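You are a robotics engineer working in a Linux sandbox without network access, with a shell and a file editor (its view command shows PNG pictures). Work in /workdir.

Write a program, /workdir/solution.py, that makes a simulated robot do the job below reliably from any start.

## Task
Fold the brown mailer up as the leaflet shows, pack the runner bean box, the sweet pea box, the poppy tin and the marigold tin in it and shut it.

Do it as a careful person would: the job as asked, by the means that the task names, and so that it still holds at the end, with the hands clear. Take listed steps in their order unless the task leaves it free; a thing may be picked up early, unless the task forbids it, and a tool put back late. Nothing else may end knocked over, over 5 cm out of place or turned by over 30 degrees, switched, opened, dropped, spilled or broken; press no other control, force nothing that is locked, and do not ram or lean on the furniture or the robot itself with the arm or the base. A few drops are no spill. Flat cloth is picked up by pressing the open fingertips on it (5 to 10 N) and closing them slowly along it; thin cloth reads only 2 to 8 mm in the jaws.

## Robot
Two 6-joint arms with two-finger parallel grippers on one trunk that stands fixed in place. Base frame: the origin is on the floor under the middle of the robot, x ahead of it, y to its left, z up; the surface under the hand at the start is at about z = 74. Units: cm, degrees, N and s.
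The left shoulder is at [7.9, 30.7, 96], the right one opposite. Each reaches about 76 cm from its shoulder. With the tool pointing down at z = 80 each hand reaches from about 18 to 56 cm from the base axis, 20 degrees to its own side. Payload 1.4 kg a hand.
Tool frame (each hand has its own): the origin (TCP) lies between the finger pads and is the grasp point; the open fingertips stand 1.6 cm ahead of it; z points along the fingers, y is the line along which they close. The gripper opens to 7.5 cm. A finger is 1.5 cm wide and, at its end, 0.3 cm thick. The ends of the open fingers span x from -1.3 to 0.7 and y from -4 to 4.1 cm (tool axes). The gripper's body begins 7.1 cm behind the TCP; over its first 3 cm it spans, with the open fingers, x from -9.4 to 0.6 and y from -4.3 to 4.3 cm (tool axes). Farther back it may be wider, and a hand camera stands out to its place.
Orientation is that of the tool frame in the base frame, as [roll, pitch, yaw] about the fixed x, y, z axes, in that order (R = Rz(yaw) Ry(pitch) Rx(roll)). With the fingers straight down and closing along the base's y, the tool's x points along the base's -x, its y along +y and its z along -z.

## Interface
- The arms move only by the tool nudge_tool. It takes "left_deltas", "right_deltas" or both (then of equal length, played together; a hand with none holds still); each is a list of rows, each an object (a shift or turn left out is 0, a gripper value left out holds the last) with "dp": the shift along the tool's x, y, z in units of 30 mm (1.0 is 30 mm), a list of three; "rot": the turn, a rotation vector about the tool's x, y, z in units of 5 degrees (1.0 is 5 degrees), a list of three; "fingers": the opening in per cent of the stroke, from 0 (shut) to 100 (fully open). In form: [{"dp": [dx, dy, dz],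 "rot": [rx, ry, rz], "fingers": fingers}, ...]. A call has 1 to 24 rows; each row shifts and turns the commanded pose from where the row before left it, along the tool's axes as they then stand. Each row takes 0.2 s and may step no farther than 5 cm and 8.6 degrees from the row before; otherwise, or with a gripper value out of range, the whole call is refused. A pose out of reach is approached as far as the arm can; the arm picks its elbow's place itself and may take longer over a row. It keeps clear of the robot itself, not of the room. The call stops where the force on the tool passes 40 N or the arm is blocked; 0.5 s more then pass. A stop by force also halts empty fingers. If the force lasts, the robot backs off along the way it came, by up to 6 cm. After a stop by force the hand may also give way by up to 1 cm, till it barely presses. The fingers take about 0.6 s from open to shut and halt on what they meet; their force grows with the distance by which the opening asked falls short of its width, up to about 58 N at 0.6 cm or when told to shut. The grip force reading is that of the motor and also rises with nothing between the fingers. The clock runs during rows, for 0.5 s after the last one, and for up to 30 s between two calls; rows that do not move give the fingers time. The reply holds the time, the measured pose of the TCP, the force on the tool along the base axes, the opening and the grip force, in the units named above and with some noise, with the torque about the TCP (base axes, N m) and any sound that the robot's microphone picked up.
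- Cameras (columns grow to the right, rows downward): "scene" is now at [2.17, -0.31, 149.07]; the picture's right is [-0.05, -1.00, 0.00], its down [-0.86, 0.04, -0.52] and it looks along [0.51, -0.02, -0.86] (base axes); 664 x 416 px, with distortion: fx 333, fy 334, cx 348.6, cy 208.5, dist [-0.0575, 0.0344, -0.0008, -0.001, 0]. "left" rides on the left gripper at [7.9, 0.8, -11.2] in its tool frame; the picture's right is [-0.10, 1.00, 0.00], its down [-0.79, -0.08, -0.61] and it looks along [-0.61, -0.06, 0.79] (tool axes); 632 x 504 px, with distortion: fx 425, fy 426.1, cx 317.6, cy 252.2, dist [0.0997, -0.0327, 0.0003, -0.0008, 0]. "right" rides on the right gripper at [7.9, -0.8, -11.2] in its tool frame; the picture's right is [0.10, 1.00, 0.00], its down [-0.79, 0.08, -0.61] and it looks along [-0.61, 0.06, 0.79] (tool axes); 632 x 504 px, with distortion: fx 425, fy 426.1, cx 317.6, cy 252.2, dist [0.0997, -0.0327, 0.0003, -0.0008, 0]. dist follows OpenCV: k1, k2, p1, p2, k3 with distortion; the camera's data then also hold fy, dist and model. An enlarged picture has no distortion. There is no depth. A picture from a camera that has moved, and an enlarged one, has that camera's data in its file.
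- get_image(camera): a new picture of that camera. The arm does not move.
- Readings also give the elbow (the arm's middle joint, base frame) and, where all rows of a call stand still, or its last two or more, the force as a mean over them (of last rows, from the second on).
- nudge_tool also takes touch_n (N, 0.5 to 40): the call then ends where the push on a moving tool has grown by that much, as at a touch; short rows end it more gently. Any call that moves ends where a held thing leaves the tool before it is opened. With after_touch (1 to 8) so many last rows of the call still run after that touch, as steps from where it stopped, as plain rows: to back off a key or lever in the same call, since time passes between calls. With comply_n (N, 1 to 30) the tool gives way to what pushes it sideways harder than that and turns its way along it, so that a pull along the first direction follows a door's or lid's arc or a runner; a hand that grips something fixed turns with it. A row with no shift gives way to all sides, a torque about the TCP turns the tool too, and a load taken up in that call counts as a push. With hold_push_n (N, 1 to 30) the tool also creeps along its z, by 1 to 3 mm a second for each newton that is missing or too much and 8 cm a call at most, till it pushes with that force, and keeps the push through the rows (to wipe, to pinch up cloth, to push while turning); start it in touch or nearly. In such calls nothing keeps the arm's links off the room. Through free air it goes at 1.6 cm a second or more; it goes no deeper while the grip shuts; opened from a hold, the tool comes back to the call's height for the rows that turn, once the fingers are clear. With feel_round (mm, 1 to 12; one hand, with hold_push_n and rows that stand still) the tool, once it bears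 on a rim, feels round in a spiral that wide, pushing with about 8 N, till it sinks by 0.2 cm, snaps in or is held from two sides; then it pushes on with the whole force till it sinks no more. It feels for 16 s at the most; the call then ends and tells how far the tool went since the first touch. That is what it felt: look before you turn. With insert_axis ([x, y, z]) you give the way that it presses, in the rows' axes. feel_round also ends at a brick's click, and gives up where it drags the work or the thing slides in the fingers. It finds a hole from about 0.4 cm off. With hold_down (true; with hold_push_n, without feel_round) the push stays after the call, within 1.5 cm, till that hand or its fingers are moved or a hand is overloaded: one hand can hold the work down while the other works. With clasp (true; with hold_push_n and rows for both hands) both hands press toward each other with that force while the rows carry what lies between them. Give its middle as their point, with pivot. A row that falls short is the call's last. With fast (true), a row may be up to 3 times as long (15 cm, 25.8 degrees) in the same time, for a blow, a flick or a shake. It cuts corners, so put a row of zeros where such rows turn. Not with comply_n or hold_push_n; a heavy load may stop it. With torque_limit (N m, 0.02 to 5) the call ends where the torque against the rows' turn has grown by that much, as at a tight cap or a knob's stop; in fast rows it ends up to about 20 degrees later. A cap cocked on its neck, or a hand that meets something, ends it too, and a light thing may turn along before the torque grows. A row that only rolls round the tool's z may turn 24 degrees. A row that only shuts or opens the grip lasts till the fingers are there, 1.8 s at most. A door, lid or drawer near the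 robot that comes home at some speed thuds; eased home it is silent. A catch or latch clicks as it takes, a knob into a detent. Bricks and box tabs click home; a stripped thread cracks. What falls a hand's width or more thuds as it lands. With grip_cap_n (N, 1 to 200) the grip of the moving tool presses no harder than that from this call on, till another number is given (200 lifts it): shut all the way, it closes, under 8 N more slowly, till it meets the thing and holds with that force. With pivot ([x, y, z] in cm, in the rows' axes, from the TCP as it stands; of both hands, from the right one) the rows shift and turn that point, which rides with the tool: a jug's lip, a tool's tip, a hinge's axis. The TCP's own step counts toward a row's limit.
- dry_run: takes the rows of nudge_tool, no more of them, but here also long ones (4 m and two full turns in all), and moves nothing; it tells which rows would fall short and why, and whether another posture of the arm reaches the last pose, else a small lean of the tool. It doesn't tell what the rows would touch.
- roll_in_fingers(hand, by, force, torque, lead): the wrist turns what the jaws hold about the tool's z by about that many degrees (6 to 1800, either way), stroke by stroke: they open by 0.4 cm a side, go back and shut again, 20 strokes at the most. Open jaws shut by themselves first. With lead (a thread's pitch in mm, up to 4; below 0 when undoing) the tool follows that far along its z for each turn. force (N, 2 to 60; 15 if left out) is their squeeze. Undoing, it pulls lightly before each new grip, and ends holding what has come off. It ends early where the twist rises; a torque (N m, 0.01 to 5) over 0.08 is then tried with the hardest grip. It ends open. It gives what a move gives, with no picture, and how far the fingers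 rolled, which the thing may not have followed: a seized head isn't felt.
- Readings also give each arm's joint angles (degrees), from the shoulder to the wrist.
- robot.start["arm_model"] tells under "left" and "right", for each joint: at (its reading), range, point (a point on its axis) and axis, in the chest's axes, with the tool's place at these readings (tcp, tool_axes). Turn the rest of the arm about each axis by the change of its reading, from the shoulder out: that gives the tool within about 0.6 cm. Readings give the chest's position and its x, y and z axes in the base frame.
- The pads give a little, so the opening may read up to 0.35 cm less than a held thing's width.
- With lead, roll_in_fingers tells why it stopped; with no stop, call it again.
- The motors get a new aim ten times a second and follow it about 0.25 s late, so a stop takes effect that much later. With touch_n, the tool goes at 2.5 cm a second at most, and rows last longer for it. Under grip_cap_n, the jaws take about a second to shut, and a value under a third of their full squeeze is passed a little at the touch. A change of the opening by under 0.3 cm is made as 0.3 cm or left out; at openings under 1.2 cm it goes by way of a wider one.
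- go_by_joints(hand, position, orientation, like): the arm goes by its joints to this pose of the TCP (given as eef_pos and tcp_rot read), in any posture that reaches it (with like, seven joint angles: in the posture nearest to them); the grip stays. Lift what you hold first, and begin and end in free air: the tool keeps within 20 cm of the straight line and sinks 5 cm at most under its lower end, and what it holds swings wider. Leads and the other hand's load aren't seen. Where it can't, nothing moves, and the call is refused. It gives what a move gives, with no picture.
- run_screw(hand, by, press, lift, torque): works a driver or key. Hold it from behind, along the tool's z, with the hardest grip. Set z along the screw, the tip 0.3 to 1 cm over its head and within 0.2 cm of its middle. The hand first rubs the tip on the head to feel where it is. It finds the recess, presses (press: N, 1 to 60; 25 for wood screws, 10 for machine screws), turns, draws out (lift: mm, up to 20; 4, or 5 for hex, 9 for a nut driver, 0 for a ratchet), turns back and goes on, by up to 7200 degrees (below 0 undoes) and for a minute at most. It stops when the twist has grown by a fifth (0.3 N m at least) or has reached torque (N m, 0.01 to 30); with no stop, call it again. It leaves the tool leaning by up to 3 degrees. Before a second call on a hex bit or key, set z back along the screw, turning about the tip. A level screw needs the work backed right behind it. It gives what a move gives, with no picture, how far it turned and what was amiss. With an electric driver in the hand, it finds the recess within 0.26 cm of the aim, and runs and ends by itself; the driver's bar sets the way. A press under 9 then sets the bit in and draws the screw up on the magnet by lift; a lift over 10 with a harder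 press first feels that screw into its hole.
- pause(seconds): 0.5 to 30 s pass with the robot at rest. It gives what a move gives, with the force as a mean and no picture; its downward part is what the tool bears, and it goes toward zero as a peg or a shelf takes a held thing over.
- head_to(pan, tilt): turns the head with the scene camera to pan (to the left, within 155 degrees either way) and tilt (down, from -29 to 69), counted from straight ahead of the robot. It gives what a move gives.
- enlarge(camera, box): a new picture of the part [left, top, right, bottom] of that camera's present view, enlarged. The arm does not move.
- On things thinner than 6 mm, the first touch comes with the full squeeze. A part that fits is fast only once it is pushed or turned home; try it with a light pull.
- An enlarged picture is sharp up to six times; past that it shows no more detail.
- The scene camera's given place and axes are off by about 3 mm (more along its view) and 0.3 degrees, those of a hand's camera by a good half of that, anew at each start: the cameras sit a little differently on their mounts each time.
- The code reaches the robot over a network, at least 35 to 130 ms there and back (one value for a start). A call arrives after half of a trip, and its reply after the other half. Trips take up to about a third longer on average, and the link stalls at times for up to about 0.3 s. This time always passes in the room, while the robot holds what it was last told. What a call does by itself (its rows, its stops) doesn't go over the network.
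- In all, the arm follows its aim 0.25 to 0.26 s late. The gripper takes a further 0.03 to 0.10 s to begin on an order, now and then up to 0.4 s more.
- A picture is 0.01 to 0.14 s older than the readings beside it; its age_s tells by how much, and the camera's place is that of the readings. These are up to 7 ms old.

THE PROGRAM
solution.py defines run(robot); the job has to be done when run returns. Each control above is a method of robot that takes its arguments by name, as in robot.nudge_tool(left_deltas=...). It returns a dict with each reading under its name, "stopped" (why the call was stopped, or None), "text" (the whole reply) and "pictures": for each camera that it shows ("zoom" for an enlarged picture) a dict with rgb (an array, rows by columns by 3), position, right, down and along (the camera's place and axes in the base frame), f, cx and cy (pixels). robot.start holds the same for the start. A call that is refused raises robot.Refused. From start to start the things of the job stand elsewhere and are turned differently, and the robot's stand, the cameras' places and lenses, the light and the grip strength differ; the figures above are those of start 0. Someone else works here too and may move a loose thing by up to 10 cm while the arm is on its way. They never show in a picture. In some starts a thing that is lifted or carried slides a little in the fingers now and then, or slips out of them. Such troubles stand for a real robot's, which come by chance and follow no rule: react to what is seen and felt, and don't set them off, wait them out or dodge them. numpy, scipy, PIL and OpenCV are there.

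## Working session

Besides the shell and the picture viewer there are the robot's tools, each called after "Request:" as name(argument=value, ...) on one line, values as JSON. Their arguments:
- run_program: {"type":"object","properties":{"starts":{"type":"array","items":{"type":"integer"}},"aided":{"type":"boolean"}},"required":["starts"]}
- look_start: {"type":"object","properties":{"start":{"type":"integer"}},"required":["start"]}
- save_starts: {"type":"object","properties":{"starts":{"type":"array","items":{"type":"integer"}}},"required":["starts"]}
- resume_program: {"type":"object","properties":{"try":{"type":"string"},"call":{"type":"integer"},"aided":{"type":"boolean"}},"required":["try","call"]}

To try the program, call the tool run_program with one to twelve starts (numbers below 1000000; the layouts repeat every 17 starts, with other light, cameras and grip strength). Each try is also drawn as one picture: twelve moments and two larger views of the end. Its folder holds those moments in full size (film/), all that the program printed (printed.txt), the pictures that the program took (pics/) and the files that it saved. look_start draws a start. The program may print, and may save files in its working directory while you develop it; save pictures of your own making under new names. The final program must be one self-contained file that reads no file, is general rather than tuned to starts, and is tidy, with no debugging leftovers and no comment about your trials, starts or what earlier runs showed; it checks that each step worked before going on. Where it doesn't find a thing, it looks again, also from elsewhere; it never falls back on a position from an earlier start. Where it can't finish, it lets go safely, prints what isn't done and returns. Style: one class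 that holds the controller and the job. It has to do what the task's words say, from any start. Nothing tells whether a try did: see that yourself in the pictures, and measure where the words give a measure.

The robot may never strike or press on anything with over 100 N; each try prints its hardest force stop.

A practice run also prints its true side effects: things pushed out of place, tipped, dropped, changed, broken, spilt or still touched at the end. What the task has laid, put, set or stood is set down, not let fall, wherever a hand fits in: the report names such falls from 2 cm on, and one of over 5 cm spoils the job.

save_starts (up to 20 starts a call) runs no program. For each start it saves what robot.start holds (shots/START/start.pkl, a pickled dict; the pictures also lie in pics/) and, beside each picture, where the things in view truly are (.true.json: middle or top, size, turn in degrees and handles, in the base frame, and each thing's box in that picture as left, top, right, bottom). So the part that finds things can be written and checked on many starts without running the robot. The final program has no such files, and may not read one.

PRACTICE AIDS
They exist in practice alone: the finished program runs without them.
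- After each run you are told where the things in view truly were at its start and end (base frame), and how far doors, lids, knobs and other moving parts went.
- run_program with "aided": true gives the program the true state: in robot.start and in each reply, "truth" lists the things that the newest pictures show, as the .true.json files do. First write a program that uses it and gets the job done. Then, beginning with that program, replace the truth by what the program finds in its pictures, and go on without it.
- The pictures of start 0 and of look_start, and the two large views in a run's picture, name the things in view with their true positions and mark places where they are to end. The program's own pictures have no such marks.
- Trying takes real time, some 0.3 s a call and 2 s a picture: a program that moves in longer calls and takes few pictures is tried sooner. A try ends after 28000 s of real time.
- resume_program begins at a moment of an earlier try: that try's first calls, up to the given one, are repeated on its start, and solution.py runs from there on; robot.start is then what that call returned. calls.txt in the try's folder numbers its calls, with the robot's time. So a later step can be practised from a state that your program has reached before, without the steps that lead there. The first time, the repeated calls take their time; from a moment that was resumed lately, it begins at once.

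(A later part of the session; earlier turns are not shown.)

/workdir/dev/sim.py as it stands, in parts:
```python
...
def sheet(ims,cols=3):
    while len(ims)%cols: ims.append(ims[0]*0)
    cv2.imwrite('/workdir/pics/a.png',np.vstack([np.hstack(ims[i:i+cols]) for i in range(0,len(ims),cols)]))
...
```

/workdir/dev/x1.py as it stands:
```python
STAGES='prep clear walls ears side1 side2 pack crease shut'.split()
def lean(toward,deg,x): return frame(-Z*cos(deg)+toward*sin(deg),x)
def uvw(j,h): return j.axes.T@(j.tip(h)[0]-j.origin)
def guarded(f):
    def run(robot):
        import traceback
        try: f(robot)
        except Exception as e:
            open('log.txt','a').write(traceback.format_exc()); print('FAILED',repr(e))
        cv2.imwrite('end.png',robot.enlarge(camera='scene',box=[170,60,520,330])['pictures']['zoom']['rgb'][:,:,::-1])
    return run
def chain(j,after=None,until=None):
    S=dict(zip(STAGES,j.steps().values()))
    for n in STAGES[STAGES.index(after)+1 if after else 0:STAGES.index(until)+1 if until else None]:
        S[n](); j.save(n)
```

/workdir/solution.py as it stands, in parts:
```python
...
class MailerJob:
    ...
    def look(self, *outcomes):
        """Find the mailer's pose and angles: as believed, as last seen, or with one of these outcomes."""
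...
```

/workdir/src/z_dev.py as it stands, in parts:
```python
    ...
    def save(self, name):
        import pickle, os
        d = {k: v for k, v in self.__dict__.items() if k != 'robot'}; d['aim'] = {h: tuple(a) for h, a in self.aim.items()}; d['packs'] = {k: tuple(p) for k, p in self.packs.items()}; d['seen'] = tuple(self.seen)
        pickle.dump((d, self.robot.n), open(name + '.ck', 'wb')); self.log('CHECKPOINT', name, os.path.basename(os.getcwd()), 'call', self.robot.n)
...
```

View /workdir/runs/134_start345/film.png

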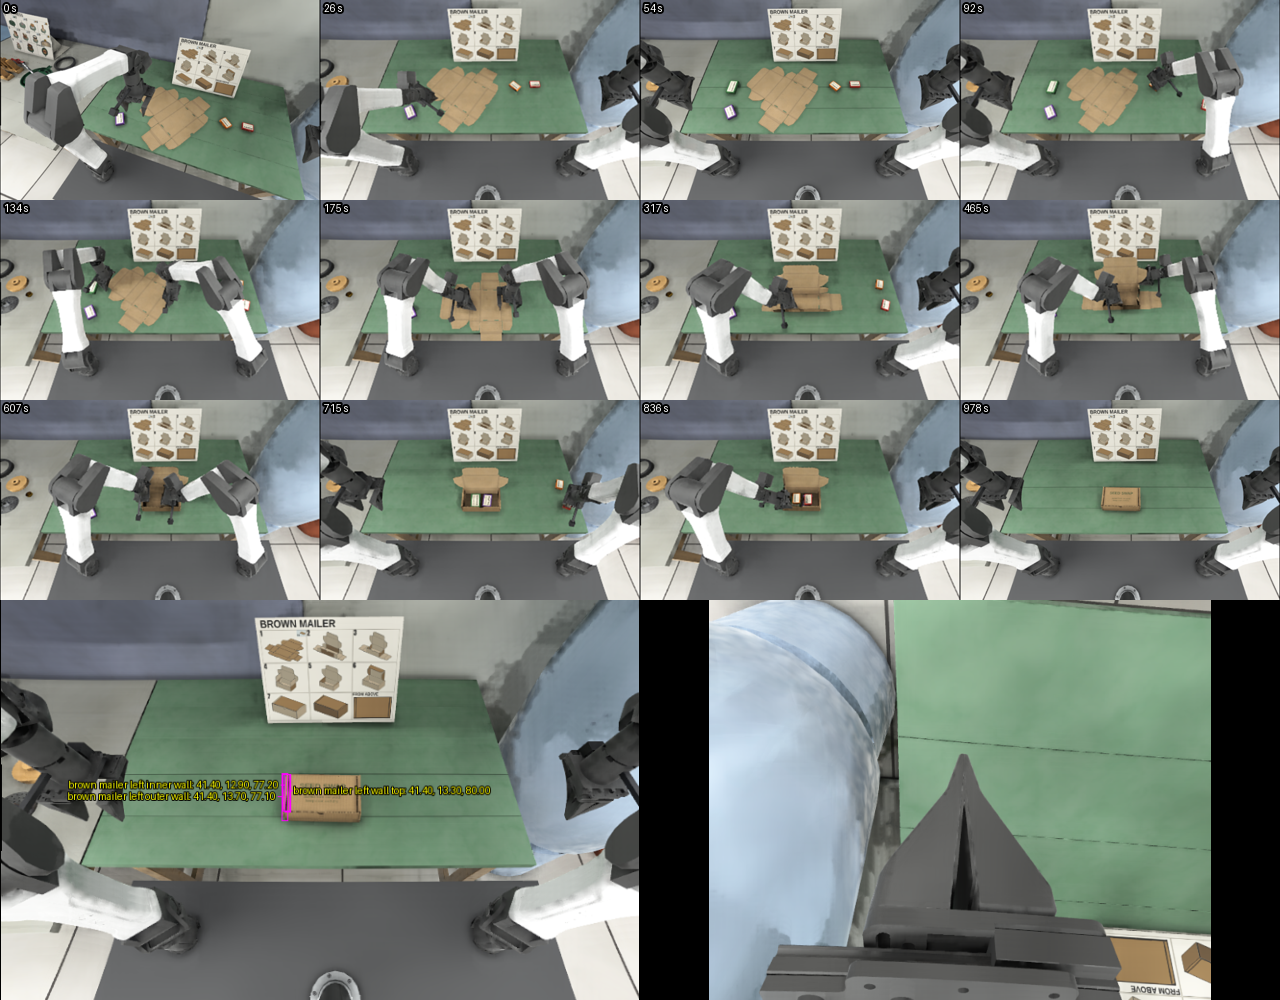

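```bash
cd /workdir; cat > dev/endsheet.py <<'EOF'
import sys,glob,os
from PIL import Image,ImageDraw
runs=sorted(glob.glob('/workdir/runs/%s_*'%sys.argv[1]))
W,H=256,200; cols=5; rows=(len(runs)+cols-1)//cols
S=Image.new('RGB',(W*cols,H*3*rows))
for k,r in enumerate(runs):
    z=sorted(glob.glob(r+'/pics/*_zoom.png')); end=sorted(glob.glob(r+'/film/*.png'))[-1]
    for m,f in enumerate((z[-2],z[-1],end)):
        i=Image.open(f).convert('RGB')
        if m==2: w,h=i.size; i=i.crop((int(w*.1),0,int(w*.9),int(h*.8)))
        i.thumbnail((W,H),Image.LANCZOS); d=ImageDraw.Draw(i); d.rectangle([0,0,60,12],fill='black'); d.text((2,0),r[-8:],fill='yellow')
        S.paste(i,(W*(k%cols),H*(3*(k//cols)+m)))
S.save('/workdir/pics/sheet.png')
EOF
python3 dev/endsheet.py 134
```

```text
(no output)
```

View /workdir/pics/sheet.png

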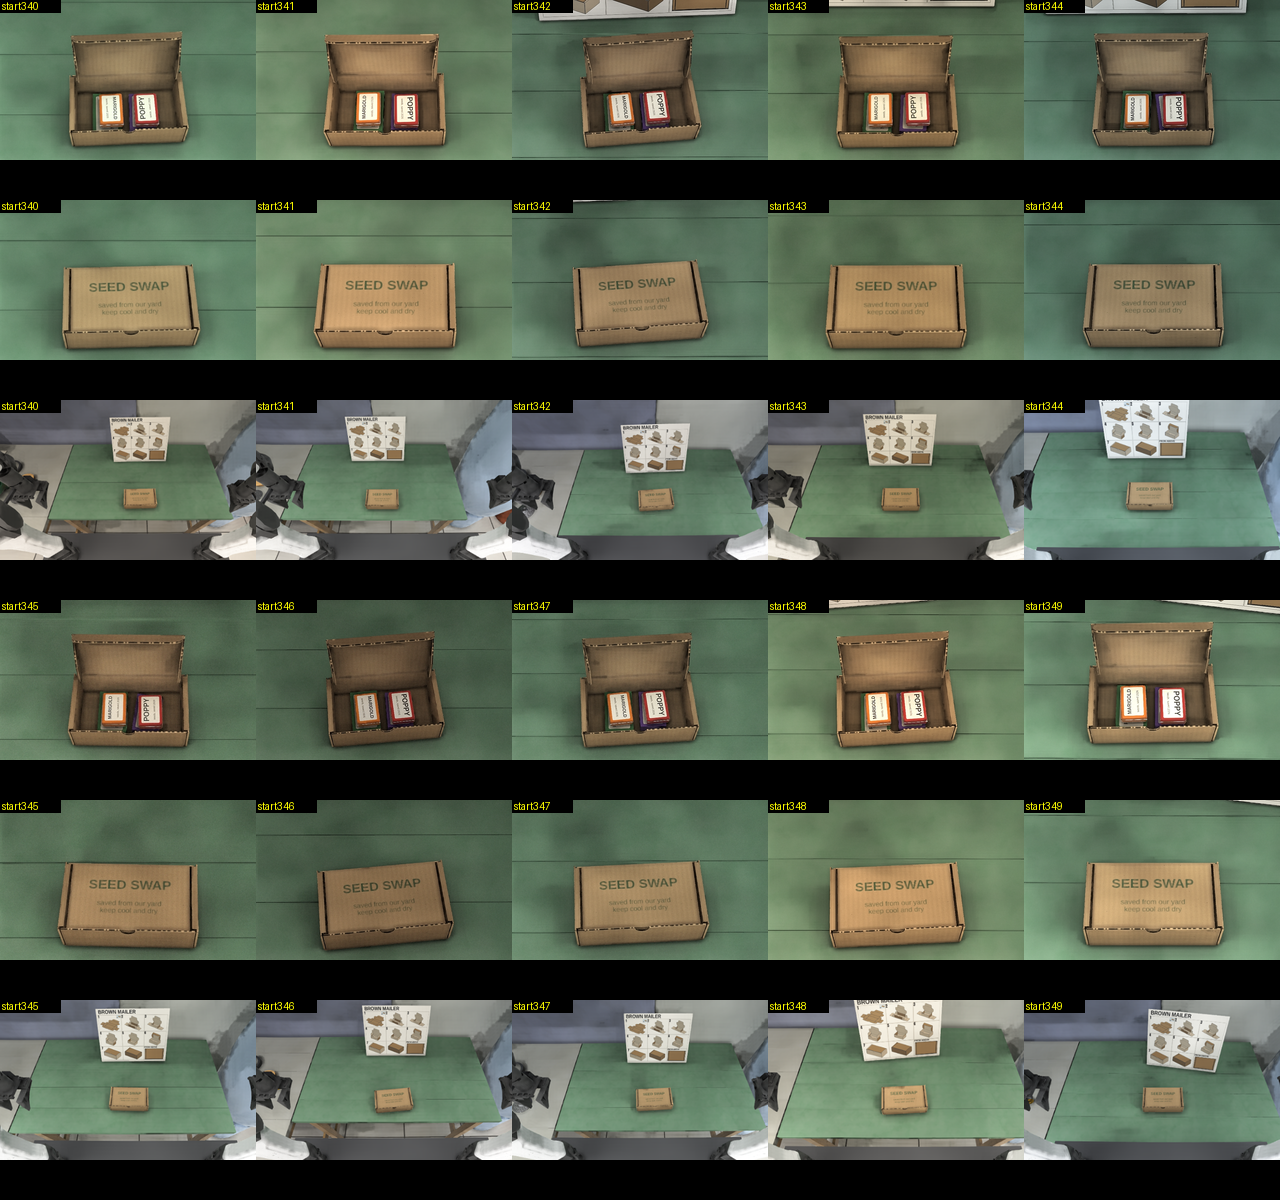

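```bash
cd /workdir
cmp solution.py bak/final_134.py && echo same
```

```text
same
```

Request:
run_program(starts=[350,351,352,353,354,355,356,363,368,370])

```text
start 350: the program ran to its end; ended at 863 s after 343 calls; force stops 0; side effects: none; picture: runs/135_start350/film.png
truly, at the start (base frame, cm): brown mailer middle [45.4, 3.2, 74.1], turned 100.0 degrees; runner bean box middle [41.2, 34.9, 75.0], turned 108.0 degrees; brown mailer inside top [45.0, 3.1, 74.3], turned 100.0 degrees; sweet pea box middle [55.4, 42.5, 74.9], turned -108.0 degrees; poppy tin middle [33.5, -25.6, 74.8], turned -87.0 degrees; marigold tin middle [54.7, -25.0, 74.8], turned 164.0 degrees; brown mailer left lid wing middle [30.5, -10.6, 74.1], turned to 0.0 degrees (shut 90.0, open 0.0); brown mailer lid middle [28.7, 0.3, 74.1], turned to -0.0 degrees (shut 90.0, open 0.0); brown mailer tuck flap middle [20.8, -1.0, 74.1], turned to -0.0 degrees (shut 90.0, open 0.0); brown mailer left back ear middle [39.1, -10.3, 74.1], turned to 0.0 degrees (shut 90.0, open 0.0); brown mailer back wall middle [36.9, 1.7, 74.1], turned to -0.0 degrees (shut 90.0, open 0.0); brown mailer right lid wing middle [26.7, 11.2, 74.1], turned to 0.0 degrees (shut 90.0, open 0.0); brown mailer right back ear middle [35.0, 13.8, 74.1], turned to 0.0 degrees (shut 90.0, open 0.0); brown mailer right inner wall middle [42.1, 22.3, 74.1], turned to 0.0 degrees (shut 90.0, open 0.0); brown mailer left outer wall middle [47.6, -9.6, 74.1], turned to -0.0 degrees (shut 90.0, open 0.0); brown mailer right wall top middle [42.6, 19.2, 74.1], turned to 0.0 degrees (shut 90.0, open 0.0)
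truly, at the end (base frame, cm): brown mailer middle [39.8, 2.3, 74.1], turned -97.0 degrees; runner bean box middle [39.5, 46.1, 75.0], turned -155.0 degrees; brown mailer inside top [40.2, 2.2, 74.3], turned -97.0 degrees; sweet pea box middle [55.4, 42.5, 74.9], turned -108.0 degrees; poppy tin middle [37.3, -43.4, 74.8], turned 157.0 degrees; marigold tin middle [51.3, -43.7, 74.8], turned 162.0 degrees; brown mailer left inner wall middle [42.1, 21.1, 76.2], turned to 23.0 degrees (shut 90.0, open 0.0); brown mailer left wall top middle [41.7, 18.4, 74.7], turned to 4.1 degrees (shut 90.0, open 0.0); brown mailer left lid wing middle [46.9, 12.6, 85.5], turned to 1.3 degrees (shut 90.0, open 0.0); brown mailer left front ear middle [37.6, 11.8, 77.0], turned to 103.0 degrees (shut 90.0, open 0.0); brown mailer left outer wall middle [41.3, 15.2, 74.4], turned to 4.5 degrees (shut 90.0, open 0.0); brown mailer right lid wing middle [44.3, -9.4, 85.5], turned to 0.3 degrees (shut 90.0, open 0.0); brown mailer right wall top middle [38.6, -7.4, 80.0], turned to 82.6 degrees (shut 90.0, open 0.0); brown mailer left back ear middle [44.1, 11.3, 77.0], turned to 95.3 degrees (shut 90.0, open 0.0)
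truly, parts that move: brown mailer left lid wing turns from 90 (shut) to 0 (open) degrees: 0 at the start, 0 to 1.3 on the way, 1.3 at the end; brown mailer lid turns from 90 (shut) to 0 (open) degrees: -0 at the start, -0.3 to 1.1 on the way, 0.3 at the end; brown mailer tuck flap turns from 90 (shut) to 0 (open) degrees: -0 at the start, -0 to 1.1 on the way, 1.1 at the end; brown mailer left back ear turns from 90 (shut) to 0 (open) degrees: 0 at the start, -8.6 to 159.6 on the way, 95.3 at the end; brown mailer back wall turns from 90 (shut) to 0 (open) degrees: -0 at the start, -0 to 145 on the way, 88.5 at the end; brown mailer right lid wing turns from 90 (shut) to 0 (open) degrees: 0 at the start, 0 to 0.5 on the way, 0.3 at the end; brown mailer right back ear turns from 90 (shut) to 0 (open) degrees: 0 at the start, -20.4 to 150.4 on the way, 89.5 at the end; brown mailer right inner wall turns from 90 (shut) to 0 (open) degrees: 0 at the start, 0 to 108.8 on the way, 96.6 at the end
Looking again: the card slipped off the finger.
Looking again: the card slipped off the finger.
Looking again: the card slipped off the finger.
Looking again: the card slipped off the finger.
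Looking again: the card slipped off the finger.
Stopped, as the card does not stay as it should. Not done: locking the left side; packing the seeds; bending the wings and the flap in; shutting the lid.

start 351: the program ran to its end; ended at 1059 s after 430 calls; force stops 0; side effects: none; picture: runs/135_start351/film.png
truly, at the start (base frame, cm): brown mailer middle [55.2, -15.1, 74.1], turned 109.0 degrees; runner bean box middle [73.7, 17.8, 75.0], turned -89.0 degrees; brown mailer inside top [54.8, -15.3, 74.3], turned 109.0 degrees; sweet pea box middle [40.6, 11.4, 74.9], turned 163.0 degrees; poppy tin middle [64.3, -47.7, 74.8], turned 128.0 degrees; marigold tin middle [50.9, -40.0, 74.8], turned -94.0 degrees; brown mailer right lid wing middle [35.4, -10.3, 74.1], turned to 0.0 degrees (shut 90.0, open 0.0); brown mailer right back ear middle [43.2, -6.3, 74.1], turned to 0.0 degrees (shut 90.0, open 0.0); brown mailer right inner wall middle [48.8, 3.2, 74.1], turned to 0.0 degrees (shut 90.0, open 0.0); brown mailer right wall top middle [49.8, 0.2, 74.1], turned to 0.0 degrees (shut 90.0, open 0.0); brown mailer right outer wall middle [50.9, -2.9, 74.1], turned to -0.0 degrees (shut 90.0, open 0.0); brown mailer lid middle [39.1, -20.7, 74.1], turned to -0.0 degrees (shut 90.0, open 0.0); brown mailer tuck flap middle [31.6, -23.3, 74.1], turned to -0.0 degrees (shut 90.0, open 0.0); brown mailer back wall middle [47.1, -17.9, 74.1], turned to -0.0 degrees (shut 90.0, open 0.0); brown mailer right front ear middle [59.1, -0.8, 74.1], turned to -0.0 degrees (shut 90.0, open 0.0); brown mailer left lid wing middle [42.7, -31.2, 74.1], turned to 0.0 degrees (shut 90.0, open 0.0)
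truly, at the end (base frame, cm): brown mailer middle [40.0, -2.7, 74.1], turned -93.0 degrees; sweet pea box middle [40.0, -5.7, 75.2], turned 175.0 degrees; brown mailer right wall top middle [39.5, -12.4, 80.0], turned to 82.8 degrees (shut 90.0, open 0.0); brown mailer right front ear middle [36.4, -12.3, 76.9], turned to 89.5 degrees (shut 90.0, open 0.0); brown mailer right outer wall middle [39.5, -12.8, 77.1], turned to 89.6 degrees (shut 90.0, open 0.0); brown mailer right inner wall middle [39.6, -12.0, 77.2], turned to 96.4 degrees (shut 90.0, open 0.0); brown mailer right lid wing middle [39.7, -11.4, 77.6], turned to 96.7 degrees (shut 90.0, open 0.0); drain plate middle [49.0, 76.5, 74.9], turned -90.0 degrees
truly, parts that move: brown mailer right lid wing turns from 90 (shut) to 0 (open) degrees: 0 at the start, 0 to 165.4 on the way, 96.7 at the end; brown mailer right back ear turns from 90 (shut) to 0 (open) degrees: 0 at the start, -19.5 to 157.3 on the way, 89.5 at the end; brown mailer right inner wall turns from 90 (shut) to 0 (open) degrees: 0 at the start, 0 to 111.6 on the way, 96.4 at the end; brown mailer right wall top turns from 90 (shut) to 0 (open) degrees: 0 at the start, 0 to 98.5 on the way, 82.8 at the end; brown mailer right outer wall turns from 90 (shut) to 0 (open) degrees: -0 at the start, -0 to 90.8 on the way, 89.6 at the end; brown mailer lid turns from 90 (shut) to 0 (open) degrees: -0 at the start, -7.4 to 91.5 on the way, 91.5 at the end; brown mailer tuck flap turns from 90 (shut) to 0 (open) degrees: -0 at the start, -0.1 to 129.1 on the way, 88 at the end; brown mailer back wall turns from 90 (shut) to 0 (open) degrees: -0 at the start, -0 to 144.6 on the way, 90.9 at the end
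The mailer is folded, packed and shut.

start 352: the program ran to its end; ended at 979 s after 408 calls; force stops 0; side effects: none; picture: runs/135_start352/film.png
truly, at the start (base frame, cm): brown mailer middle [40.6, 2.8, 74.1], turned -98.0 degrees; runner bean box middle [59.9, 25.6, 75.0], turned 107.0 degrees; brown mailer inside top [41.0, 2.8, 74.3], turned -98.0 degrees; sweet pea box middle [39.5, 33.7, 74.9], turned 64.0 degrees; poppy tin middle [44.2, -25.5, 74.8], turned -159.0 degrees; marigold tin middle [57.8, -24.0, 74.8], turned -19.0 degrees; brown mailer left inner wall middle [43.3, 22.1, 74.1], turned to 0.0 degrees (shut 90.0, open 0.0); brown mailer left front ear middle [34.0, 16.1, 74.1], turned to -0.0 degrees (shut 90.0, open 0.0); brown mailer left wall top middle [42.9, 18.9, 74.1], turned to 0.0 degrees (shut 90.0, open 0.0); brown mailer right inner wall middle [37.8, -16.4, 74.1], turned to 0.0 degrees (shut 90.0, open 0.0); brown mailer left outer wall middle [42.4, 15.7, 74.1], turned to -0.0 degrees (shut 90.0, open 0.0); brown mailer right wall top middle [38.3, -13.2, 74.1], turned to 0.0 degrees (shut 90.0, open 0.0)
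truly, at the end (base frame, cm): brown mailer middle [41.1, 4.7, 74.1], turned -89.0 degrees; sweet pea box middle [41.5, 1.7, 75.2], turned -1.0 degrees; brown mailer left wall top middle [40.8, 14.5, 80.0], turned to 82.7 degrees (shut 90.0, open 0.0); brown mailer left front ear middle [37.6, 14.4, 76.9], turned to 89.6 degrees (shut 90.0, open 0.0); brown mailer left outer wall middle [40.8, 14.8, 77.1], turned to 89.6 degrees (shut 90.0, open 0.0); brown mailer left inner wall middle [40.8, 14.1, 77.2], turned to 96.5 degrees (shut 90.0, open 0.0); brown mailer left lid wing middle [40.9, 13.4, 77.6], turned to 96.6 degrees (shut 90.0, open 0.0)
truly, parts that move: brown mailer left inner wall turns from 90 (shut) to 0 (open) degrees: 0 at the start, 0 to 101.4 on the way, 96.5 at the end; brown mailer left front ear turns from 90 (shut) to 0 (open) degrees: -0 at the start, -18.6 to 172 on the way, 89.6 at the end; brown mailer left wall top turns from 90 (shut) to 0 (open) degrees: 0 at the start, 0 to 99 on the way, 82.7 at the end; brown mailer right inner wall turns from 90 (shut) to 0 (open) degrees: 0 at the start, 0 to 109.9 on the way, 96.5 at the end; brown mailer left outer wall turns from 90 (shut) to 0 (open) degrees: -0 at the start, -0 to 90.4 on the way, 89.6 at the end; brown mailer right wall top turns from 90 (shut) to 0 (open) degrees: 0 at the start, 0 to 98.2 on the way, 82.7 at the end; brown mailer left back ear turns from 90 (shut) to 0 (open) degrees: 0 at the start, -8.3 to 149.2 on the way, 89.5 at the end; brown mailer left lid wing turns from 90 (shut) to 0 (open) degrees: 0 at the start, 0 to 166.8 on the way, 96.6 at the end
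The mailer is folded, packed and shut.

start 353: the program ran to its end; ended at 955 s after 395 calls; force stops 0; side effects: none; picture: runs/135_start353/film.png
truly, at the start (base frame, cm): brown mailer middle [27.0, 11.5, 74.1], turned -123.0 degrees; runner bean box middle [42.6, 44.3, 75.0], turned -136.0 degrees; brown mailer inside top [27.3, 11.3, 74.3], turned -123.0 degrees; sweet pea box middle [31.2, 42.4, 74.9], turned -174.0 degrees; poppy tin middle [41.3, -24.1, 74.8], turned -62.0 degrees; marigold tin middle [23.2, -31.4, 74.8], turned -159.0 degrees; brown mailer left inner wall middle [37.6, 27.8, 74.1], turned to 0.0 degrees (shut 90.0, open 0.0); brown mailer left wall top middle [35.8, 25.1, 74.1], turned to 0.0 degrees (shut 90.0, open 0.0); brown mailer left outer wall middle [34.1, 22.4, 74.1], turned to -0.0 degrees (shut 90.0, open 0.0); brown mailer left front ear middle [26.6, 26.4, 74.1], turned to -0.0 degrees (shut 90.0, open 0.0); brown mailer left back ear middle [40.7, 17.2, 74.1], turned to 0.0 degrees (shut 90.0, open 0.0); brown mailer front wall middle [19.8, 16.2, 74.1], turned to 0.0 degrees (shut 90.0, open 0.0); brown mailer left lid wing middle [47.3, 11.5, 74.1], turned to 0.0 degrees (shut 90.0, open 0.0); brown mailer back wall middle [34.2, 6.8, 74.1], turned to -0.0 degrees (shut 90.0, open 0.0); brown mailer lid middle [41.2, 2.3, 74.1], turned to -0.0 degrees (shut 90.0, open 0.0); mailer leaflet middle [67.2, 18.2, 87.3], turned -88.0 degrees
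truly, at the end (base frame, cm): brown mailer middle [39.4, 3.8, 74.1], turned -93.0 degrees; sweet pea box middle [39.4, 0.6, 75.2], turned 169.0 degrees; brown mailer left wall top middle [39.8, 13.6, 80.0], turned to 82.5 degrees (shut 90.0, open 0.0); brown mailer left front ear middle [36.7, 13.7, 77.0], turned to 89.5 degrees (shut 90.0, open 0.0); brown mailer left outer wall middle [39.9, 13.9, 77.1], turned to 89.6 degrees (shut 90.0, open 0.0); brown mailer left inner wall middle [39.8, 13.2, 77.2], turned to 96.8 degrees (shut 90.0, open 0.0); brown mailer left lid wing middle [39.8, 12.4, 77.6], turned to 99.0 degrees (shut 90.0, open 0.0)
truly, parts that move: brown mailer left inner wall turns from 90 (shut) to 0 (open) degrees: 0 at the start, 0 to 109.1 on the way, 96.8 at the end; brown mailer left wall top turns from 90 (shut) to 0 (open) degrees: 0 at the start, 0 to 99.1 on the way, 82.5 at the end; brown mailer left outer wall turns from 90 (shut) to 0 (open) degrees: -0 at the start, -0 to 90.4 on the way, 89.6 at the end; brown mailer left front ear turns from 90 (shut) to 0 (open) degrees: -0 at the start, -10.7 to 161.5 on the way, 89.5 at the end; brown mailer left back ear turns from 90 (shut) to 0 (open) degrees: 0 at the start, -20.4 to 148.5 on the way, 89.5 at the end; brown mailer front wall turns from 90 (shut) to 0 (open) degrees: 0 at the start, 0 to 141.5 on the way, 89.2 at the end; brown mailer left lid wing turns from 90 (shut) to 0 (open) degrees: 0 at the start, 0 to 165.4 on the way, 99 at the end; brown mailer back wall turns from 90 (shut) to 0 (open) degrees: -0 at the start, -0 to 145 on the way, 91.2 at the end
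The mailer is folded, packed and shut.

start 354: the program ran to its end; ended at 956 s after 378 calls; force stops 0; side effects: none; picture: runs/135_start354/film.png
truly, at the start (base frame, cm): brown mailer middle [41.6, -19.6, 74.1], turned 13.0 degrees; runner bean box middle [59.2, 8.7, 75.0], turned -46.0 degrees; brown mailer inside top [41.5, -19.2, 74.3], turned 13.0 degrees; sweet pea box middle [47.4, 26.3, 74.9], turned 68.0 degrees; poppy tin middle [43.5, -49.5, 74.8], turned 111.0 degrees; marigold tin middle [37.0, -38.8, 74.8], turned -14.0 degrees; brown mailer left front ear middle [31.5, -30.5, 74.1], turned to -0.0 degrees (shut 90.0, open 0.0); brown mailer front wall middle [43.5, -27.9, 74.1], turned to 0.0 degrees (shut 90.0, open 0.0); brown mailer left outer wall middle [28.9, -22.5, 74.1], turned to -0.0 degrees (shut 90.0, open 0.0); brown mailer left wall top middle [25.8, -23.2, 74.1], turned to -0.0 degrees (shut 90.0, open 0.0); brown mailer left inner wall middle [22.7, -23.9, 74.1], turned to -0.0 degrees (shut 90.0, open 0.0); brown mailer left back ear middle [27.8, -14.1, 74.1], turned to 0.0 degrees (shut 90.0, open 0.0); brown mailer back wall middle [39.7, -11.3, 74.1], turned to -0.0 degrees (shut 90.0, open 0.0); brown mailer right front ear middle [55.4, -25.2, 74.1], turned to -0.0 degrees (shut 90.0, open 0.0); brown mailer right outer wall middle [54.3, -16.8, 74.1], turned to -0.0 degrees (shut 90.0, open 0.0); brown mailer left lid wing middle [27.1, -5.4, 74.1], turned to 0.0 degrees (shut 90.0, open 0.0)
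truly, at the end (base frame, cm): brown mailer middle [41.0, -4.3, 74.1], turned -91.0 degrees; sweet pea box middle [41.4, -7.4, 75.2], turned -2.0 degrees; brown mailer right wall top middle [40.9, -14.0, 80.0], turned to 83.6 degrees (shut 90.0, open 0.0); brown mailer right front ear middle [37.7, -14.0, 76.9], turned to 89.5 degrees (shut 90.0, open 0.0); brown mailer right outer wall middle [40.9, -14.4, 77.1], turned to 89.6 degrees (shut 90.0, open 0.0); drain plate middle [39.0, 76.5, 74.9], turned -90.0 degrees; brown mailer right inner wall middle [40.9, -13.6, 77.2], turned to 95.7 degrees (shut 90.0, open 0.0); brown mailer right lid wing middle [41.0, -12.9, 77.6], turned to 98.0 degrees (shut 90.0, open 0.0)
truly, parts that move: brown mailer left front ear turns from 90 (shut) to 0 (open) degrees: -0 at the start, -22.3 to 172 on the way, 89.6 at the end; brown mailer front wall turns from 90 (shut) to 0 (open) degrees: 0 at the start, 0 to 145.9 on the way, 89.4 at the end; brown mailer left outer wall turns from 90 (shut) to 0 (open) degrees: -0 at the start, -0 to 90.6 on the way, 89.5 at the end; brown mailer left wall top turns from 90 (shut) to 0 (open) degrees: -0 at the start, -0 to 99.3 on the way, 83.6 at the end; brown mailer left inner wall turns from 90 (shut) to 0 (open) degrees: -0 at the start, -0 to 101.6 on the way, 95.7 at the end; brown mailer left back ear turns from 90 (shut) to 0 (open) degrees: 0 at the start, -20.2 to 156.6 on the way, 89.5 at the end; brown mailer back wall turns from 90 (shut) to 0 (open) degrees: -0 at the start, -0 to 144.9 on the way, 90.9 at the end; brown mailer right front ear turns from 90 (shut) to 0 (open) degrees: -0 at the start, -20.8 to 169.3 on the way, 89.5 at the end
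The mailer is folded, packed and shut.

start 355: the program ran to its end; ended at 926 s after 373 calls; force stops 0; side effects: none; picture: runs/135_start355/film.png
truly, at the start (base frame, cm): brown mailer middle [40.2, 15.1, 74.1], turned 88.0 degrees; runner bean box middle [34.6, 54.4, 75.0], turned -53.0 degrees; brown mailer inside top [39.8, 15.2, 74.3], turned 88.0 degrees; sweet pea box middle [27.8, 43.8, 74.9], turned 92.0 degrees; poppy tin middle [30.3, -23.5, 74.8], turned -115.0 degrees; marigold tin middle [57.7, -15.3, 74.8], turned 98.0 degrees; brown mailer right back ear middle [32.2, 27.6, 74.1], turned to 0.0 degrees (shut 90.0, open 0.0); brown mailer left back ear middle [31.5, 3.2, 74.1], turned to 0.0 degrees (shut 90.0, open 0.0); brown mailer right lid wing middle [23.5, 26.7, 74.1], turned to 0.0 degrees (shut 90.0, open 0.0); brown mailer left lid wing middle [22.9, 4.6, 74.1], turned to 0.0 degrees (shut 90.0, open 0.0); brown mailer left inner wall middle [39.7, -4.3, 74.1], turned to 0.0 degrees (shut 90.0, open 0.0); brown mailer left wall top middle [39.8, -1.1, 74.1], turned to 0.0 degrees (shut 90.0, open 0.0); brown mailer right wall top middle [40.7, 31.4, 74.1], turned to 0.0 degrees (shut 90.0, open 0.0); brown mailer right inner wall middle [40.8, 34.6, 74.1], turned to 0.0 degrees (shut 90.0, open 0.0); brown mailer right outer wall middle [40.6, 28.1, 74.1], turned to -0.0 degrees (shut 90.0, open 0.0); brown mailer left outer wall middle [39.9, 2.2, 74.1], turned to -0.0 degrees (shut 90.0, open 0.0)
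truly, at the end (base frame, cm): brown mailer middle [40.1, 3.6, 74.1], turned -90.0 degrees; sweet pea box middle [40.1, 0.4, 75.2], turned -3.0 degrees; brown mailer left wall top middle [40.1, 13.3, 80.0], turned to 82.8 degrees (shut 90.0, open 0.0); brown mailer left front ear middle [36.9, 13.3, 77.0], turned to 89.5 degrees (shut 90.0, open 0.0); brown mailer left outer wall middle [40.1, 13.7, 77.1], turned to 89.6 degrees (shut 90.0, open 0.0); brown mailer left inner wall middle [40.1, 12.9, 77.2], turned to 96.5 degrees (shut 90.0, open 0.0); brown mailer left lid wing middle [40.1, 12.2, 77.6], turned to 99.5 degrees (shut 90.0, open 0.0)
truly, parts that move: brown mailer right back ear turns from 90 (shut) to 0 (open) degrees: 0 at the start, -5.2 to 151.9 on the way, 89.5 at the end; brown mailer left back ear turns from 90 (shut) to 0 (open) degrees: 0 at the start, -16.7 to 151.1 on the way, 89.5 at the end; brown mailer right lid wing turns from 90 (shut) to 0 (open) degrees: 0 at the start, -0.6 to 166.5 on the way, 97.8 at the end; brown mailer left lid wing turns from 90 (shut) to 0 (open) degrees: 0 at the start, 0 to 166.3 on the way, 99.5 at the end; brown mailer left inner wall turns from 90 (shut) to 0 (open) degrees: 0 at the start, 0 to 111.6 on the way, 96.5 at the end; brown mailer left wall top turns from 90 (shut) to 0 (open) degrees: 0 at the start, 0 to 99 on the way, 82.8 at the end; brown mailer right wall top turns from 90 (shut) to 0 (open) degrees: 0 at the start, 0 to 97.9 on the way, 82.8 at the end; brown mailer right inner wall turns from 90 (shut) to 0 (open) degrees: 0 at the start, 0 to 109.6 on the way, 96.5 at the end
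The mailer is folded, packed and shut.

start 356: the program ran to its end; ended at 964 s after 400 calls; force stops 0; side effects: none; picture: runs/135_start356/film.png
truly, at the start (base frame, cm): brown mailer middle [41.5, 8.9, 74.1], turned 59.0 degrees; runner bean box middle [64.0, 35.4, 75.0], turned 46.0 degrees; brown mailer inside top [41.1, 9.1, 74.3], turned 59.0 degrees; sweet pea box middle [45.1, 36.9, 74.9], turned -119.0 degrees; poppy tin middle [53.7, -19.9, 74.8], turned -43.0 degrees; marigold tin middle [32.1, -18.4, 74.8], turned 1.0 degrees; brown mailer left inner wall middle [31.6, -7.8, 74.1], turned to 0.0 degrees (shut 90.0, open 0.0); brown mailer left wall top middle [33.2, -5.1, 74.1], turned to 0.0 degrees (shut 90.0, open 0.0); brown mailer left outer wall middle [34.9, -2.3, 74.1], turned to -0.0 degrees (shut 90.0, open 0.0); brown mailer left front ear middle [42.5, -5.9, 74.1], turned to -0.0 degrees (shut 90.0, open 0.0); brown mailer right lid wing middle [32.4, 27.1, 74.1], turned to 0.0 degrees (shut 90.0, open 0.0); brown mailer left back ear middle [28.0, 2.6, 74.1], turned to 0.0 degrees (shut 90.0, open 0.0); brown mailer lid middle [26.9, 17.5, 74.1], turned to -0.0 degrees (shut 90.0, open 0.0); brown mailer right back ear middle [40.4, 23.7, 74.1], turned to 0.0 degrees (shut 90.0, open 0.0); brown mailer tuck flap middle [20.0, 21.6, 74.1], turned to -0.0 degrees (shut 90.0, open 0.0); brown mailer back wall middle [34.1, 13.2, 74.1], turned to -0.0 degrees (shut 90.0, open 0.0)
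truly, at the end (base frame, cm): brown mailer middle [39.4, 3.5, 74.1], turned -88.0 degrees; sweet pea box middle [39.6, 0.6, 75.2], turned -179.0 degrees; brown mailer left wall top middle [39.1, 13.3, 80.0], turned to 83.4 degrees (shut 90.0, open 0.0); brown mailer left front ear middle [35.9, 13.2, 77.0], turned to 89.5 degrees (shut 90.0, open 0.0); brown mailer left outer wall middle [39.1, 13.6, 77.1], turned to 89.6 degrees (shut 90.0, open 0.0); brown mailer left inner wall middle [39.1, 12.9, 77.2], turned to 95.8 degrees (shut 90.0, open 0.0); brown mailer left lid wing middle [39.2, 12.1, 77.6], turned to 99.3 degrees (shut 90.0, open 0.0)
truly, parts that move: brown mailer left inner wall turns from 90 (shut) to 0 (open) degrees: 0 at the start, -1.5 to 104.3 on the way, 95.8 at the end; brown mailer left wall top turns from 90 (shut) to 0 (open) degrees: 0 at the start, -2.1 to 98.9 on the way, 83.4 at the end; brown mailer left outer wall turns from 90 (shut) to 0 (open) degrees: -0 at the start, -0 to 90.5 on the way, 89.6 at the end; brown mailer left front ear turns from 90 (shut) to 0 (open) degrees: -0 at the start, -23.3 to 172 on the way, 89.5 at the end; brown mailer right lid wing turns from 90 (shut) to 0 (open) degrees: 0 at the start, 0 to 163.4 on the way, 97.7 at the end; brown mailer left back ear turns from 90 (shut) to 0 (open) degrees: 0 at the start, -14.4 to 155.2 on the way, 89.5 at the end; brown mailer lid turns from 90 (shut) to 0 (open) degrees: -0 at the start, -7 to 91.1 on the way, 91.1 at the end; brown mailer right back ear turns from 90 (shut) to 0 (open) degrees: 0 at the start, -0.8 to 158.5 on the way, 89.5 at the end
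The mailer is folded, packed and shut.

start 363: the program ran to its end; ended at 1115 s after 453 calls; force stops 1, the hardest at 40 N; side effects: none; picture: runs/135_start363/film.png
truly, at the start (base frame, cm): brown mailer middle [46.3, -3.5, 74.1], turned -104.0 degrees; runner bean box middle [61.3, 25.4, 75.0], turned -72.0 degrees; brown mailer inside top [46.7, -3.6, 74.3], turned -104.0 degrees; sweet pea box middle [38.4, 27.0, 74.9], turned -17.0 degrees; poppy tin middle [58.5, -40.3, 74.8], turned -125.0 degrees; marigold tin middle [50.7, -28.8, 74.8], turned -82.0 degrees; brown mailer left front ear middle [41.1, 10.4, 74.1], turned to -0.0 degrees (shut 90.0, open 0.0); brown mailer front wall middle [38.1, -1.4, 74.1], turned to 0.0 degrees (shut 90.0, open 0.0); brown mailer left outer wall middle [49.5, 9.1, 74.1], turned to -0.0 degrees (shut 90.0, open 0.0); brown mailer left wall top middle [50.3, 12.3, 74.1], turned to 0.0 degrees (shut 90.0, open 0.0); brown mailer left inner wall middle [51.1, 15.4, 74.1], turned to 0.0 degrees (shut 90.0, open 0.0); brown mailer right front ear middle [35.2, -13.3, 74.1], turned to -0.0 degrees (shut 90.0, open 0.0); brown mailer left back ear middle [57.5, 6.3, 74.1], turned to 0.0 degrees (shut 90.0, open 0.0); brown mailer back wall middle [54.6, -5.6, 74.1], turned to -0.0 degrees (shut 90.0, open 0.0); brown mailer right outer wall middle [43.2, -16.1, 74.1], turned to -0.0 degrees (shut 90.0, open 0.0); brown mailer right inner wall middle [41.6, -22.3, 74.1], turned to 0.0 degrees (shut 90.0, open 0.0)
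truly, at the end (base frame, cm): brown mailer middle [37.3, -0.5, 74.1], turned -90.0 degrees; sweet pea box middle [37.8, -3.7, 75.2], turned -2.0 degrees; brown mailer right wall top middle [37.3, -10.3, 80.0], turned to 82.3 degrees (shut 90.0, open 0.0); brown mailer left wall top middle [37.4, 9.3, 80.0], turned to 83.2 degrees (shut 90.0, open 0.0); brown mailer right front ear middle [34.1, -10.2, 76.9], turned to 89.5 degrees (shut 90.0, open 0.0); brown mailer left front ear middle [34.2, 9.3, 76.9], turned to 89.6 degrees (shut 90.0, open 0.0); brown mailer right outer wall middle [37.3, -10.6, 77.1], turned to 89.6 degrees (shut 90.0, open 0.0); brown mailer left outer wall middle [37.4, 9.6, 77.1], turned to 89.6 degrees (shut 90.0, open 0.0); brown mailer right inner wall middle [37.3, -9.9, 77.2], turned to 96.9 degrees (shut 90.0, open 0.0); brown mailer left inner wall middle [37.4, 8.9, 77.2], turned to 96.1 degrees (shut 90.0, open 0.0); brown mailer right lid wing middle [37.4, -9.2, 77.6], turned to 96.9 degrees (shut 90.0, open 0.0); brown mailer left lid wing middle [37.5, 8.2, 77.6], turned to 96.8 degrees (shut 90.0, open 0.0)
truly, parts that move: brown mailer left front ear turns from 90 (shut) to 0 (open) degrees: -0 at the start, -11.8 to 172 on the way, 89.6 at the end; brown mailer front wall turns from 90 (shut) to 0 (open) degrees: 0 at the start, 0 to 142.9 on the way, 89.5 at the end; brown mailer left outer wall turns from 90 (shut) to 0 (open) degrees: -0 at the start, -0 to 90.4 on the way, 89.6 at the end; brown mailer left wall top turns from 90 (shut) to 0 (open) degrees: 0 at the start, 0 to 99 on the way, 83.2 at the end; brown mailer left inner wall turns from 90 (shut) to 0 (open) degrees: 0 at the start, 0 to 104.8 on the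 way, 96.1 at the end; brown mailer right front ear turns from 90 (shut) to 0 (open) degrees: -0 at the start, -13.9 to 162.1 on the way, 89.5 at the end; brown mailer left back ear turns from 90 (shut) to 0 (open) degrees: 0 at the start, -5.8 to 151.1 on the way, 89.5 at the end; brown mailer back wall turns from 90 (shut) to 0 (open) degrees: -0 at the start, -0 to 143.7 on the way, 90.9 at the end
Looking again: a move was cut short.
The mailer is folded, packed and shut.

start 368: the program ran to its end; ended at 1000 s after 405 calls; force stops 0; side effects: none; picture: runs/135_start368/film.png
truly, at the start (base frame, cm): brown mailer middle [55.2, -15.1, 74.1], turned 109.0 degrees; runner bean box middle [73.7, 17.8, 75.0], turned -89.0 degrees; brown mailer inside top [54.8, -15.3, 74.3], turned 109.0 degrees; sweet pea box middle [40.6, 11.4, 74.9], turned 163.0 degrees; poppy tin middle [64.3, -47.7, 74.8], turned 128.0 degrees; marigold tin middle [50.9, -40.0, 74.8], turned -94.0 degrees; brown mailer right lid wing middle [35.4, -10.3, 74.1], turned to 0.0 degrees (shut 90.0, open 0.0); brown mailer right back ear middle [43.2, -6.3, 74.1], turned to 0.0 degrees (shut 90.0, open 0.0); brown mailer right inner wall middle [48.8, 3.2, 74.1], turned to 0.0 degrees (shut 90.0, open 0.0); brown mailer right wall top middle [49.8, 0.2, 74.1], turned to 0.0 degrees (shut 90.0, open 0.0); brown mailer right outer wall middle [50.9, -2.9, 74.1], turned to -0.0 degrees (shut 90.0, open 0.0); brown mailer lid middle [39.1, -20.7, 74.1], turned to -0.0 degrees (shut 90.0, open 0.0); brown mailer tuck flap middle [31.6, -23.3, 74.1], turned to -0.0 degrees (shut 90.0, open 0.0); brown mailer back wall middle [47.1, -17.9, 74.1], turned to -0.0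 degrees (shut 90.0, open 0.0); brown mailer right front ear middle [59.1, -0.8, 74.1], turned to -0.0 degrees (shut 90.0, open 0.0); brown mailer left lid wing middle [42.7, -31.2, 74.1], turned to 0.0 degrees (shut 90.0, open 0.0)
truly, at the end (base frame, cm): brown mailer middle [40.6, -3.7, 74.1], turned -86.0 degrees; sweet pea box middle [41.0, -6.4, 75.2], turned -179.0 degrees; brown mailer right wall top middle [41.2, -13.4, 80.0], turned to 82.2 degrees (shut 90.0, open 0.0); brown mailer right front ear middle [38.0, -13.6, 77.0], turned to 89.5 degrees (shut 90.0, open 0.0); brown mailer right outer wall middle [41.2, -13.8, 77.1], turned to 89.6 degrees (shut 90.0, open 0.0); brown mailer right inner wall middle [41.2, -13.0, 77.2], turned to 97.0 degrees (shut 90.0, open 0.0); brown mailer right lid wing middle [41.2, -12.3, 77.6], turned to 97.6 degrees (shut 90.0, open 0.0); drain plate middle [49.0, 76.5, 74.9], turned -90.0 degrees
truly, parts that move: brown mailer right lid wing turns from 90 (shut) to 0 (open) degrees: 0 at the start, 0 to 166.3 on the way, 97.6 at the end; brown mailer right back ear turns from 90 (shut) to 0 (open) degrees: 0 at the start, -16.7 to 153.7 on the way, 89.5 at the end; brown mailer right inner wall turns from 90 (shut) to 0 (open) degrees: 0 at the start, 0 to 109.4 on the way, 97 at the end; brown mailer right wall top turns from 90 (shut) to 0 (open) degrees: 0 at the start, 0 to 98.3 on the way, 82.2 at the end; brown mailer right outer wall turns from 90 (shut) to 0 (open) degrees: -0 at the start, -0 to 90.7 on the way, 89.6 at the end; brown mailer lid turns from 90 (shut) to 0 (open) degrees: -0 at the start, -7.8 to 91.2 on the way, 91.2 at the end; brown mailer tuck flap turns from 90 (shut) to 0 (open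) degrees: -0 at the start, -0 to 116.5 on the way, 88.3 at the end; brown mailer back wall turns from 90 (shut) to 0 (open) degrees: -0 at the start, -0 to 143.5 on the way, 91.2 at the end
The mailer is folded, packed and shut.

start 370: the program ran to its end; ended at 941 s after 385 calls; force stops 0; side effects: none; picture: runs/135_start370/film.png
truly, at the start (base frame, cm): brown mailer middle [27.0, 11.5, 74.1], turned -123.0 degrees; runner bean box middle [42.6, 44.3, 75.0], turned -136.0 degrees; brown mailer inside top [27.3, 11.3, 74.3], turned -123.0 degrees; sweet pea box middle [31.2, 42.4, 74.9], turned -174.0 degrees; poppy tin middle [41.3, -24.1, 74.8], turned -62.0 degrees; marigold tin middle [23.2, -31.4, 74.8], turned -159.0 degrees; brown mailer right back ear middle [27.4, -3.3, 74.1], turned to 0.0 degrees (shut 90.0, open 0.0); brown mailer right outer wall middle [19.9, 0.6, 74.1], turned to -0.0 degrees (shut 90.0, open 0.0); brown mailer right lid wing middle [35.2, -7.1, 74.1], turned to 0.0 degrees (shut 90.0, open 0.0); brown mailer right wall top middle [18.1, -2.1, 74.1], turned to 0.0 degrees (shut 90.0, open 0.0); brown mailer right inner wall middle [16.4, -4.8, 74.1], turned to 0.0 degrees (shut 90.0, open 0.0); brown mailer back wall middle [34.2, 6.8, 74.1], turned to -0.0 degrees (shut 90.0, open 0.0); brown mailer lid middle [41.2, 2.3, 74.1], turned to -0.0 degrees (shut 90.0, open 0.0); brown mailer front wall middle [19.8, 16.2, 74.1], turned to 0.0 degrees (shut 90.0, open 0.0); brown mailer tuck flap middle [47.9, -2.1, 74.1], turned to -0.0 degrees (shut 90.0, open 0.0); brown mailer left back ear middle [40.7, 17.2, 74.1], turned to 0.0 degrees (shut 90.0, open 0.0)
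truly, at the end (base frame, cm): brown mailer middle [39.4, 4.0, 74.1], turned -91.0 degrees; sweet pea box middle [39.3, 0.8, 75.2], turned 170.0 degrees; brown mailer left wall top middle [39.6, 13.7, 80.0], turned to 82.4 degrees (shut 90.0, open 0.0); brown mailer left front ear middle [36.4, 13.8, 76.9], turned to 89.6 degrees (shut 90.0, open 0.0); brown mailer left outer wall middle [39.6, 14.1, 77.1], turned to 89.6 degrees (shut 90.0, open 0.0); brown mailer left inner wall middle [39.6, 13.3, 77.2], turned to 96.8 degrees (shut 90.0, open 0.0); brown mailer left lid wing middle [39.6, 12.7, 77.6], turned to 96.5 degrees (shut 90.0, open 0.0)
truly, parts that move: brown mailer right back ear turns from 90 (shut) to 0 (open) degrees: 0 at the start, -22.9 to 154.4 on the way, 89.5 at the end; brown mailer right outer wall turns from 90 (shut) to 0 (open) degrees: -0 at the start, -0 to 90.5 on the way, 89.6 at the end; brown mailer right lid wing turns from 90 (shut) to 0 (open) degrees: 0 at the start, 0 to 166.3 on the way, 99.6 at the end; brown mailer right wall top turns from 90 (shut) to 0 (open) degrees: 0 at the start, 0 to 98.1 on the way, 82.3 at the end; brown mailer right inner wall turns from 90 (shut) to 0 (open) degrees: 0 at the start, -0.2 to 111 on the way, 96.9 at the end; brown mailer back wall turns from 90 (shut) to 0 (open) degrees: -0 at the start, -0 to 145.9 on the way, 91.1 at the end; brown mailer lid turns from 90 (shut) to 0 (open) degrees: -0 at the start, -7 to 91.3 on the way, 91.3 at the end; brown mailer front wall turns from 90 (shut) to 0 (open) degrees: 0 at the start, 0 to 142.1 on the way, 89.3 at the end
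The mailer is folded, packed and shut.
```

```bash
cd /workdir
ls runs/135_start350/pics | grep png | tail -14 | tr '\n' ' '; python3 - <<'EOF'
import glob
from PIL import Image,ImageDraw
z=sorted(glob.glob('/workdir/runs/135_start350/pics/*_zoom.png'))[-7:-1]
S=Image.new('RGB',(1290,560))
for k,f in enumerate(z):
    i=Image.open(f).convert('RGB'); i.thumbnail((430,280)); d=ImageDraw.Draw(i); d.text((2,0),f[-12:],fill='yellow'); S.paste(i,(430*(k%3),280*(k//3)))
S.save('/workdir/pics/sheet.png')
EOF
awk 'NR>=215' runs/135_start350/calls.txt | tr '\n' ';' | sed 's/ s nudge_tool//g'; cat dev/e76.py dev/e77.py dev/e35.py dev/b.sh
```

```text
130_zoom.png 158_zoom.png 166_zoom.png 173_zoom.png 193_zoom.png 210_zoom.png 228_zoom.png 263_zoom.png 269_zoom.png 293_zoom.png 318_zoom.png 342_zoom.png 367_zoom.png 391_zoom.png 215 554.0;216 555.0;217 557.1;218 558.3;219 560.1;220 564.4;221 564.4 s enlarge;222 575.6;223 579.8;224 580.6;225 585.0;226 585.1 s enlarge;227 592.4;228 594.3;229 595.5;230 597.9;231 599.9;232 601.4;233 604.0;234 605.2;235 607.2;236 609.0;237 611.6;238 613.0;239 615.0;240 616.8;241 619.4;242 620.8;243 622.7;244 624.5;245 627.1;246 628.5;247 632.3;248 636.4;249 636.5 s enlarge;250 646.2;251 648.0;252 648.8;253 651.2;254 653.2;255 654.8;256 657.4;257 658.6;258 660.6;259 662.4;260 665.0;261 666.4;262 668.3;263 670.1;264 672.7;265 674.1;266 676.1;267 677.9;268 680.5;269 682.0;270 685.8;271 689.9;272 689.9 s enlarge;273 699.7;274 701.7;275 702.6;276 705.0;277 707.0;278 708.6;279 711.2;280 712.5;281 714.5;282 716.2;283 718.9;284 720.2;285 722.2;286 724.0;287 727.1;288 728.5;289 730.5;290 732.3;291 734.9;292 736.3;293 740.1;294 744.2;295 744.3 s enlarge;296 754.4;297 756.4;298 757.4;299 759.8;300 761.8;301 763.4;302 766.0;303 767.1;304 769.1;305 770.9;306 773.5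;307 775.0;308 777.0;309 778.8;310 781.4;311 782.8;312 784.8;313 786.6;314 789.2;315 790.6;316 794.4;317 798.6;318 798.7 s enlarge;319 809.4;320 811.4;321 812.2;322 814.8;323 816.8;324 818.4;325 821.0;326 822.2;327 824.2;328 826.0;329 828.5;330 829.9;331 831.9;332 833.7;333 836.4;334 837.8;335 839.8;336 841.6;337 844.2;338 845.6;339 849.4;340 853.6;341 853.7 s enlarge;342 860.7;343 862.5;@guarded
def run(robot):
    j=MailerJob.load(robot,'130_start323/walls')
    j.reply=robot.start; j.truth={}; j.note(robot.start)
    for h in HANDS: j.command[h]=j.reading(h); j.aim[h]=Waypoint(*j.tip(h))
    j.astray=True; j.park()
    j.robot.enlarge(camera='scene',box=[170,60,520,330])
    m=j.truth['brown mailer']; j.origin=vec(*m['centre'][:2],TABLE); j.axes=turn(Z,m['yaw']); j.angles.update(j.truth_angles()); j.seen=j.state()
    j.look()
    for _ in range(2):
        j.carry(); j.look()
def run(robot):
    open('log.txt','w').write(robot.start['text'])
@guarded
def run(robot):
    chain(MailerJob.fresh(robot))
#!/bin/bash
cd /workdir; cat src/[a-y]_*.py src/z_dev.py dev/x1.py "$@" > solution.py; python3 -m py_compile solution.py && python3 -c "exec(open('solution.py').read())"
```

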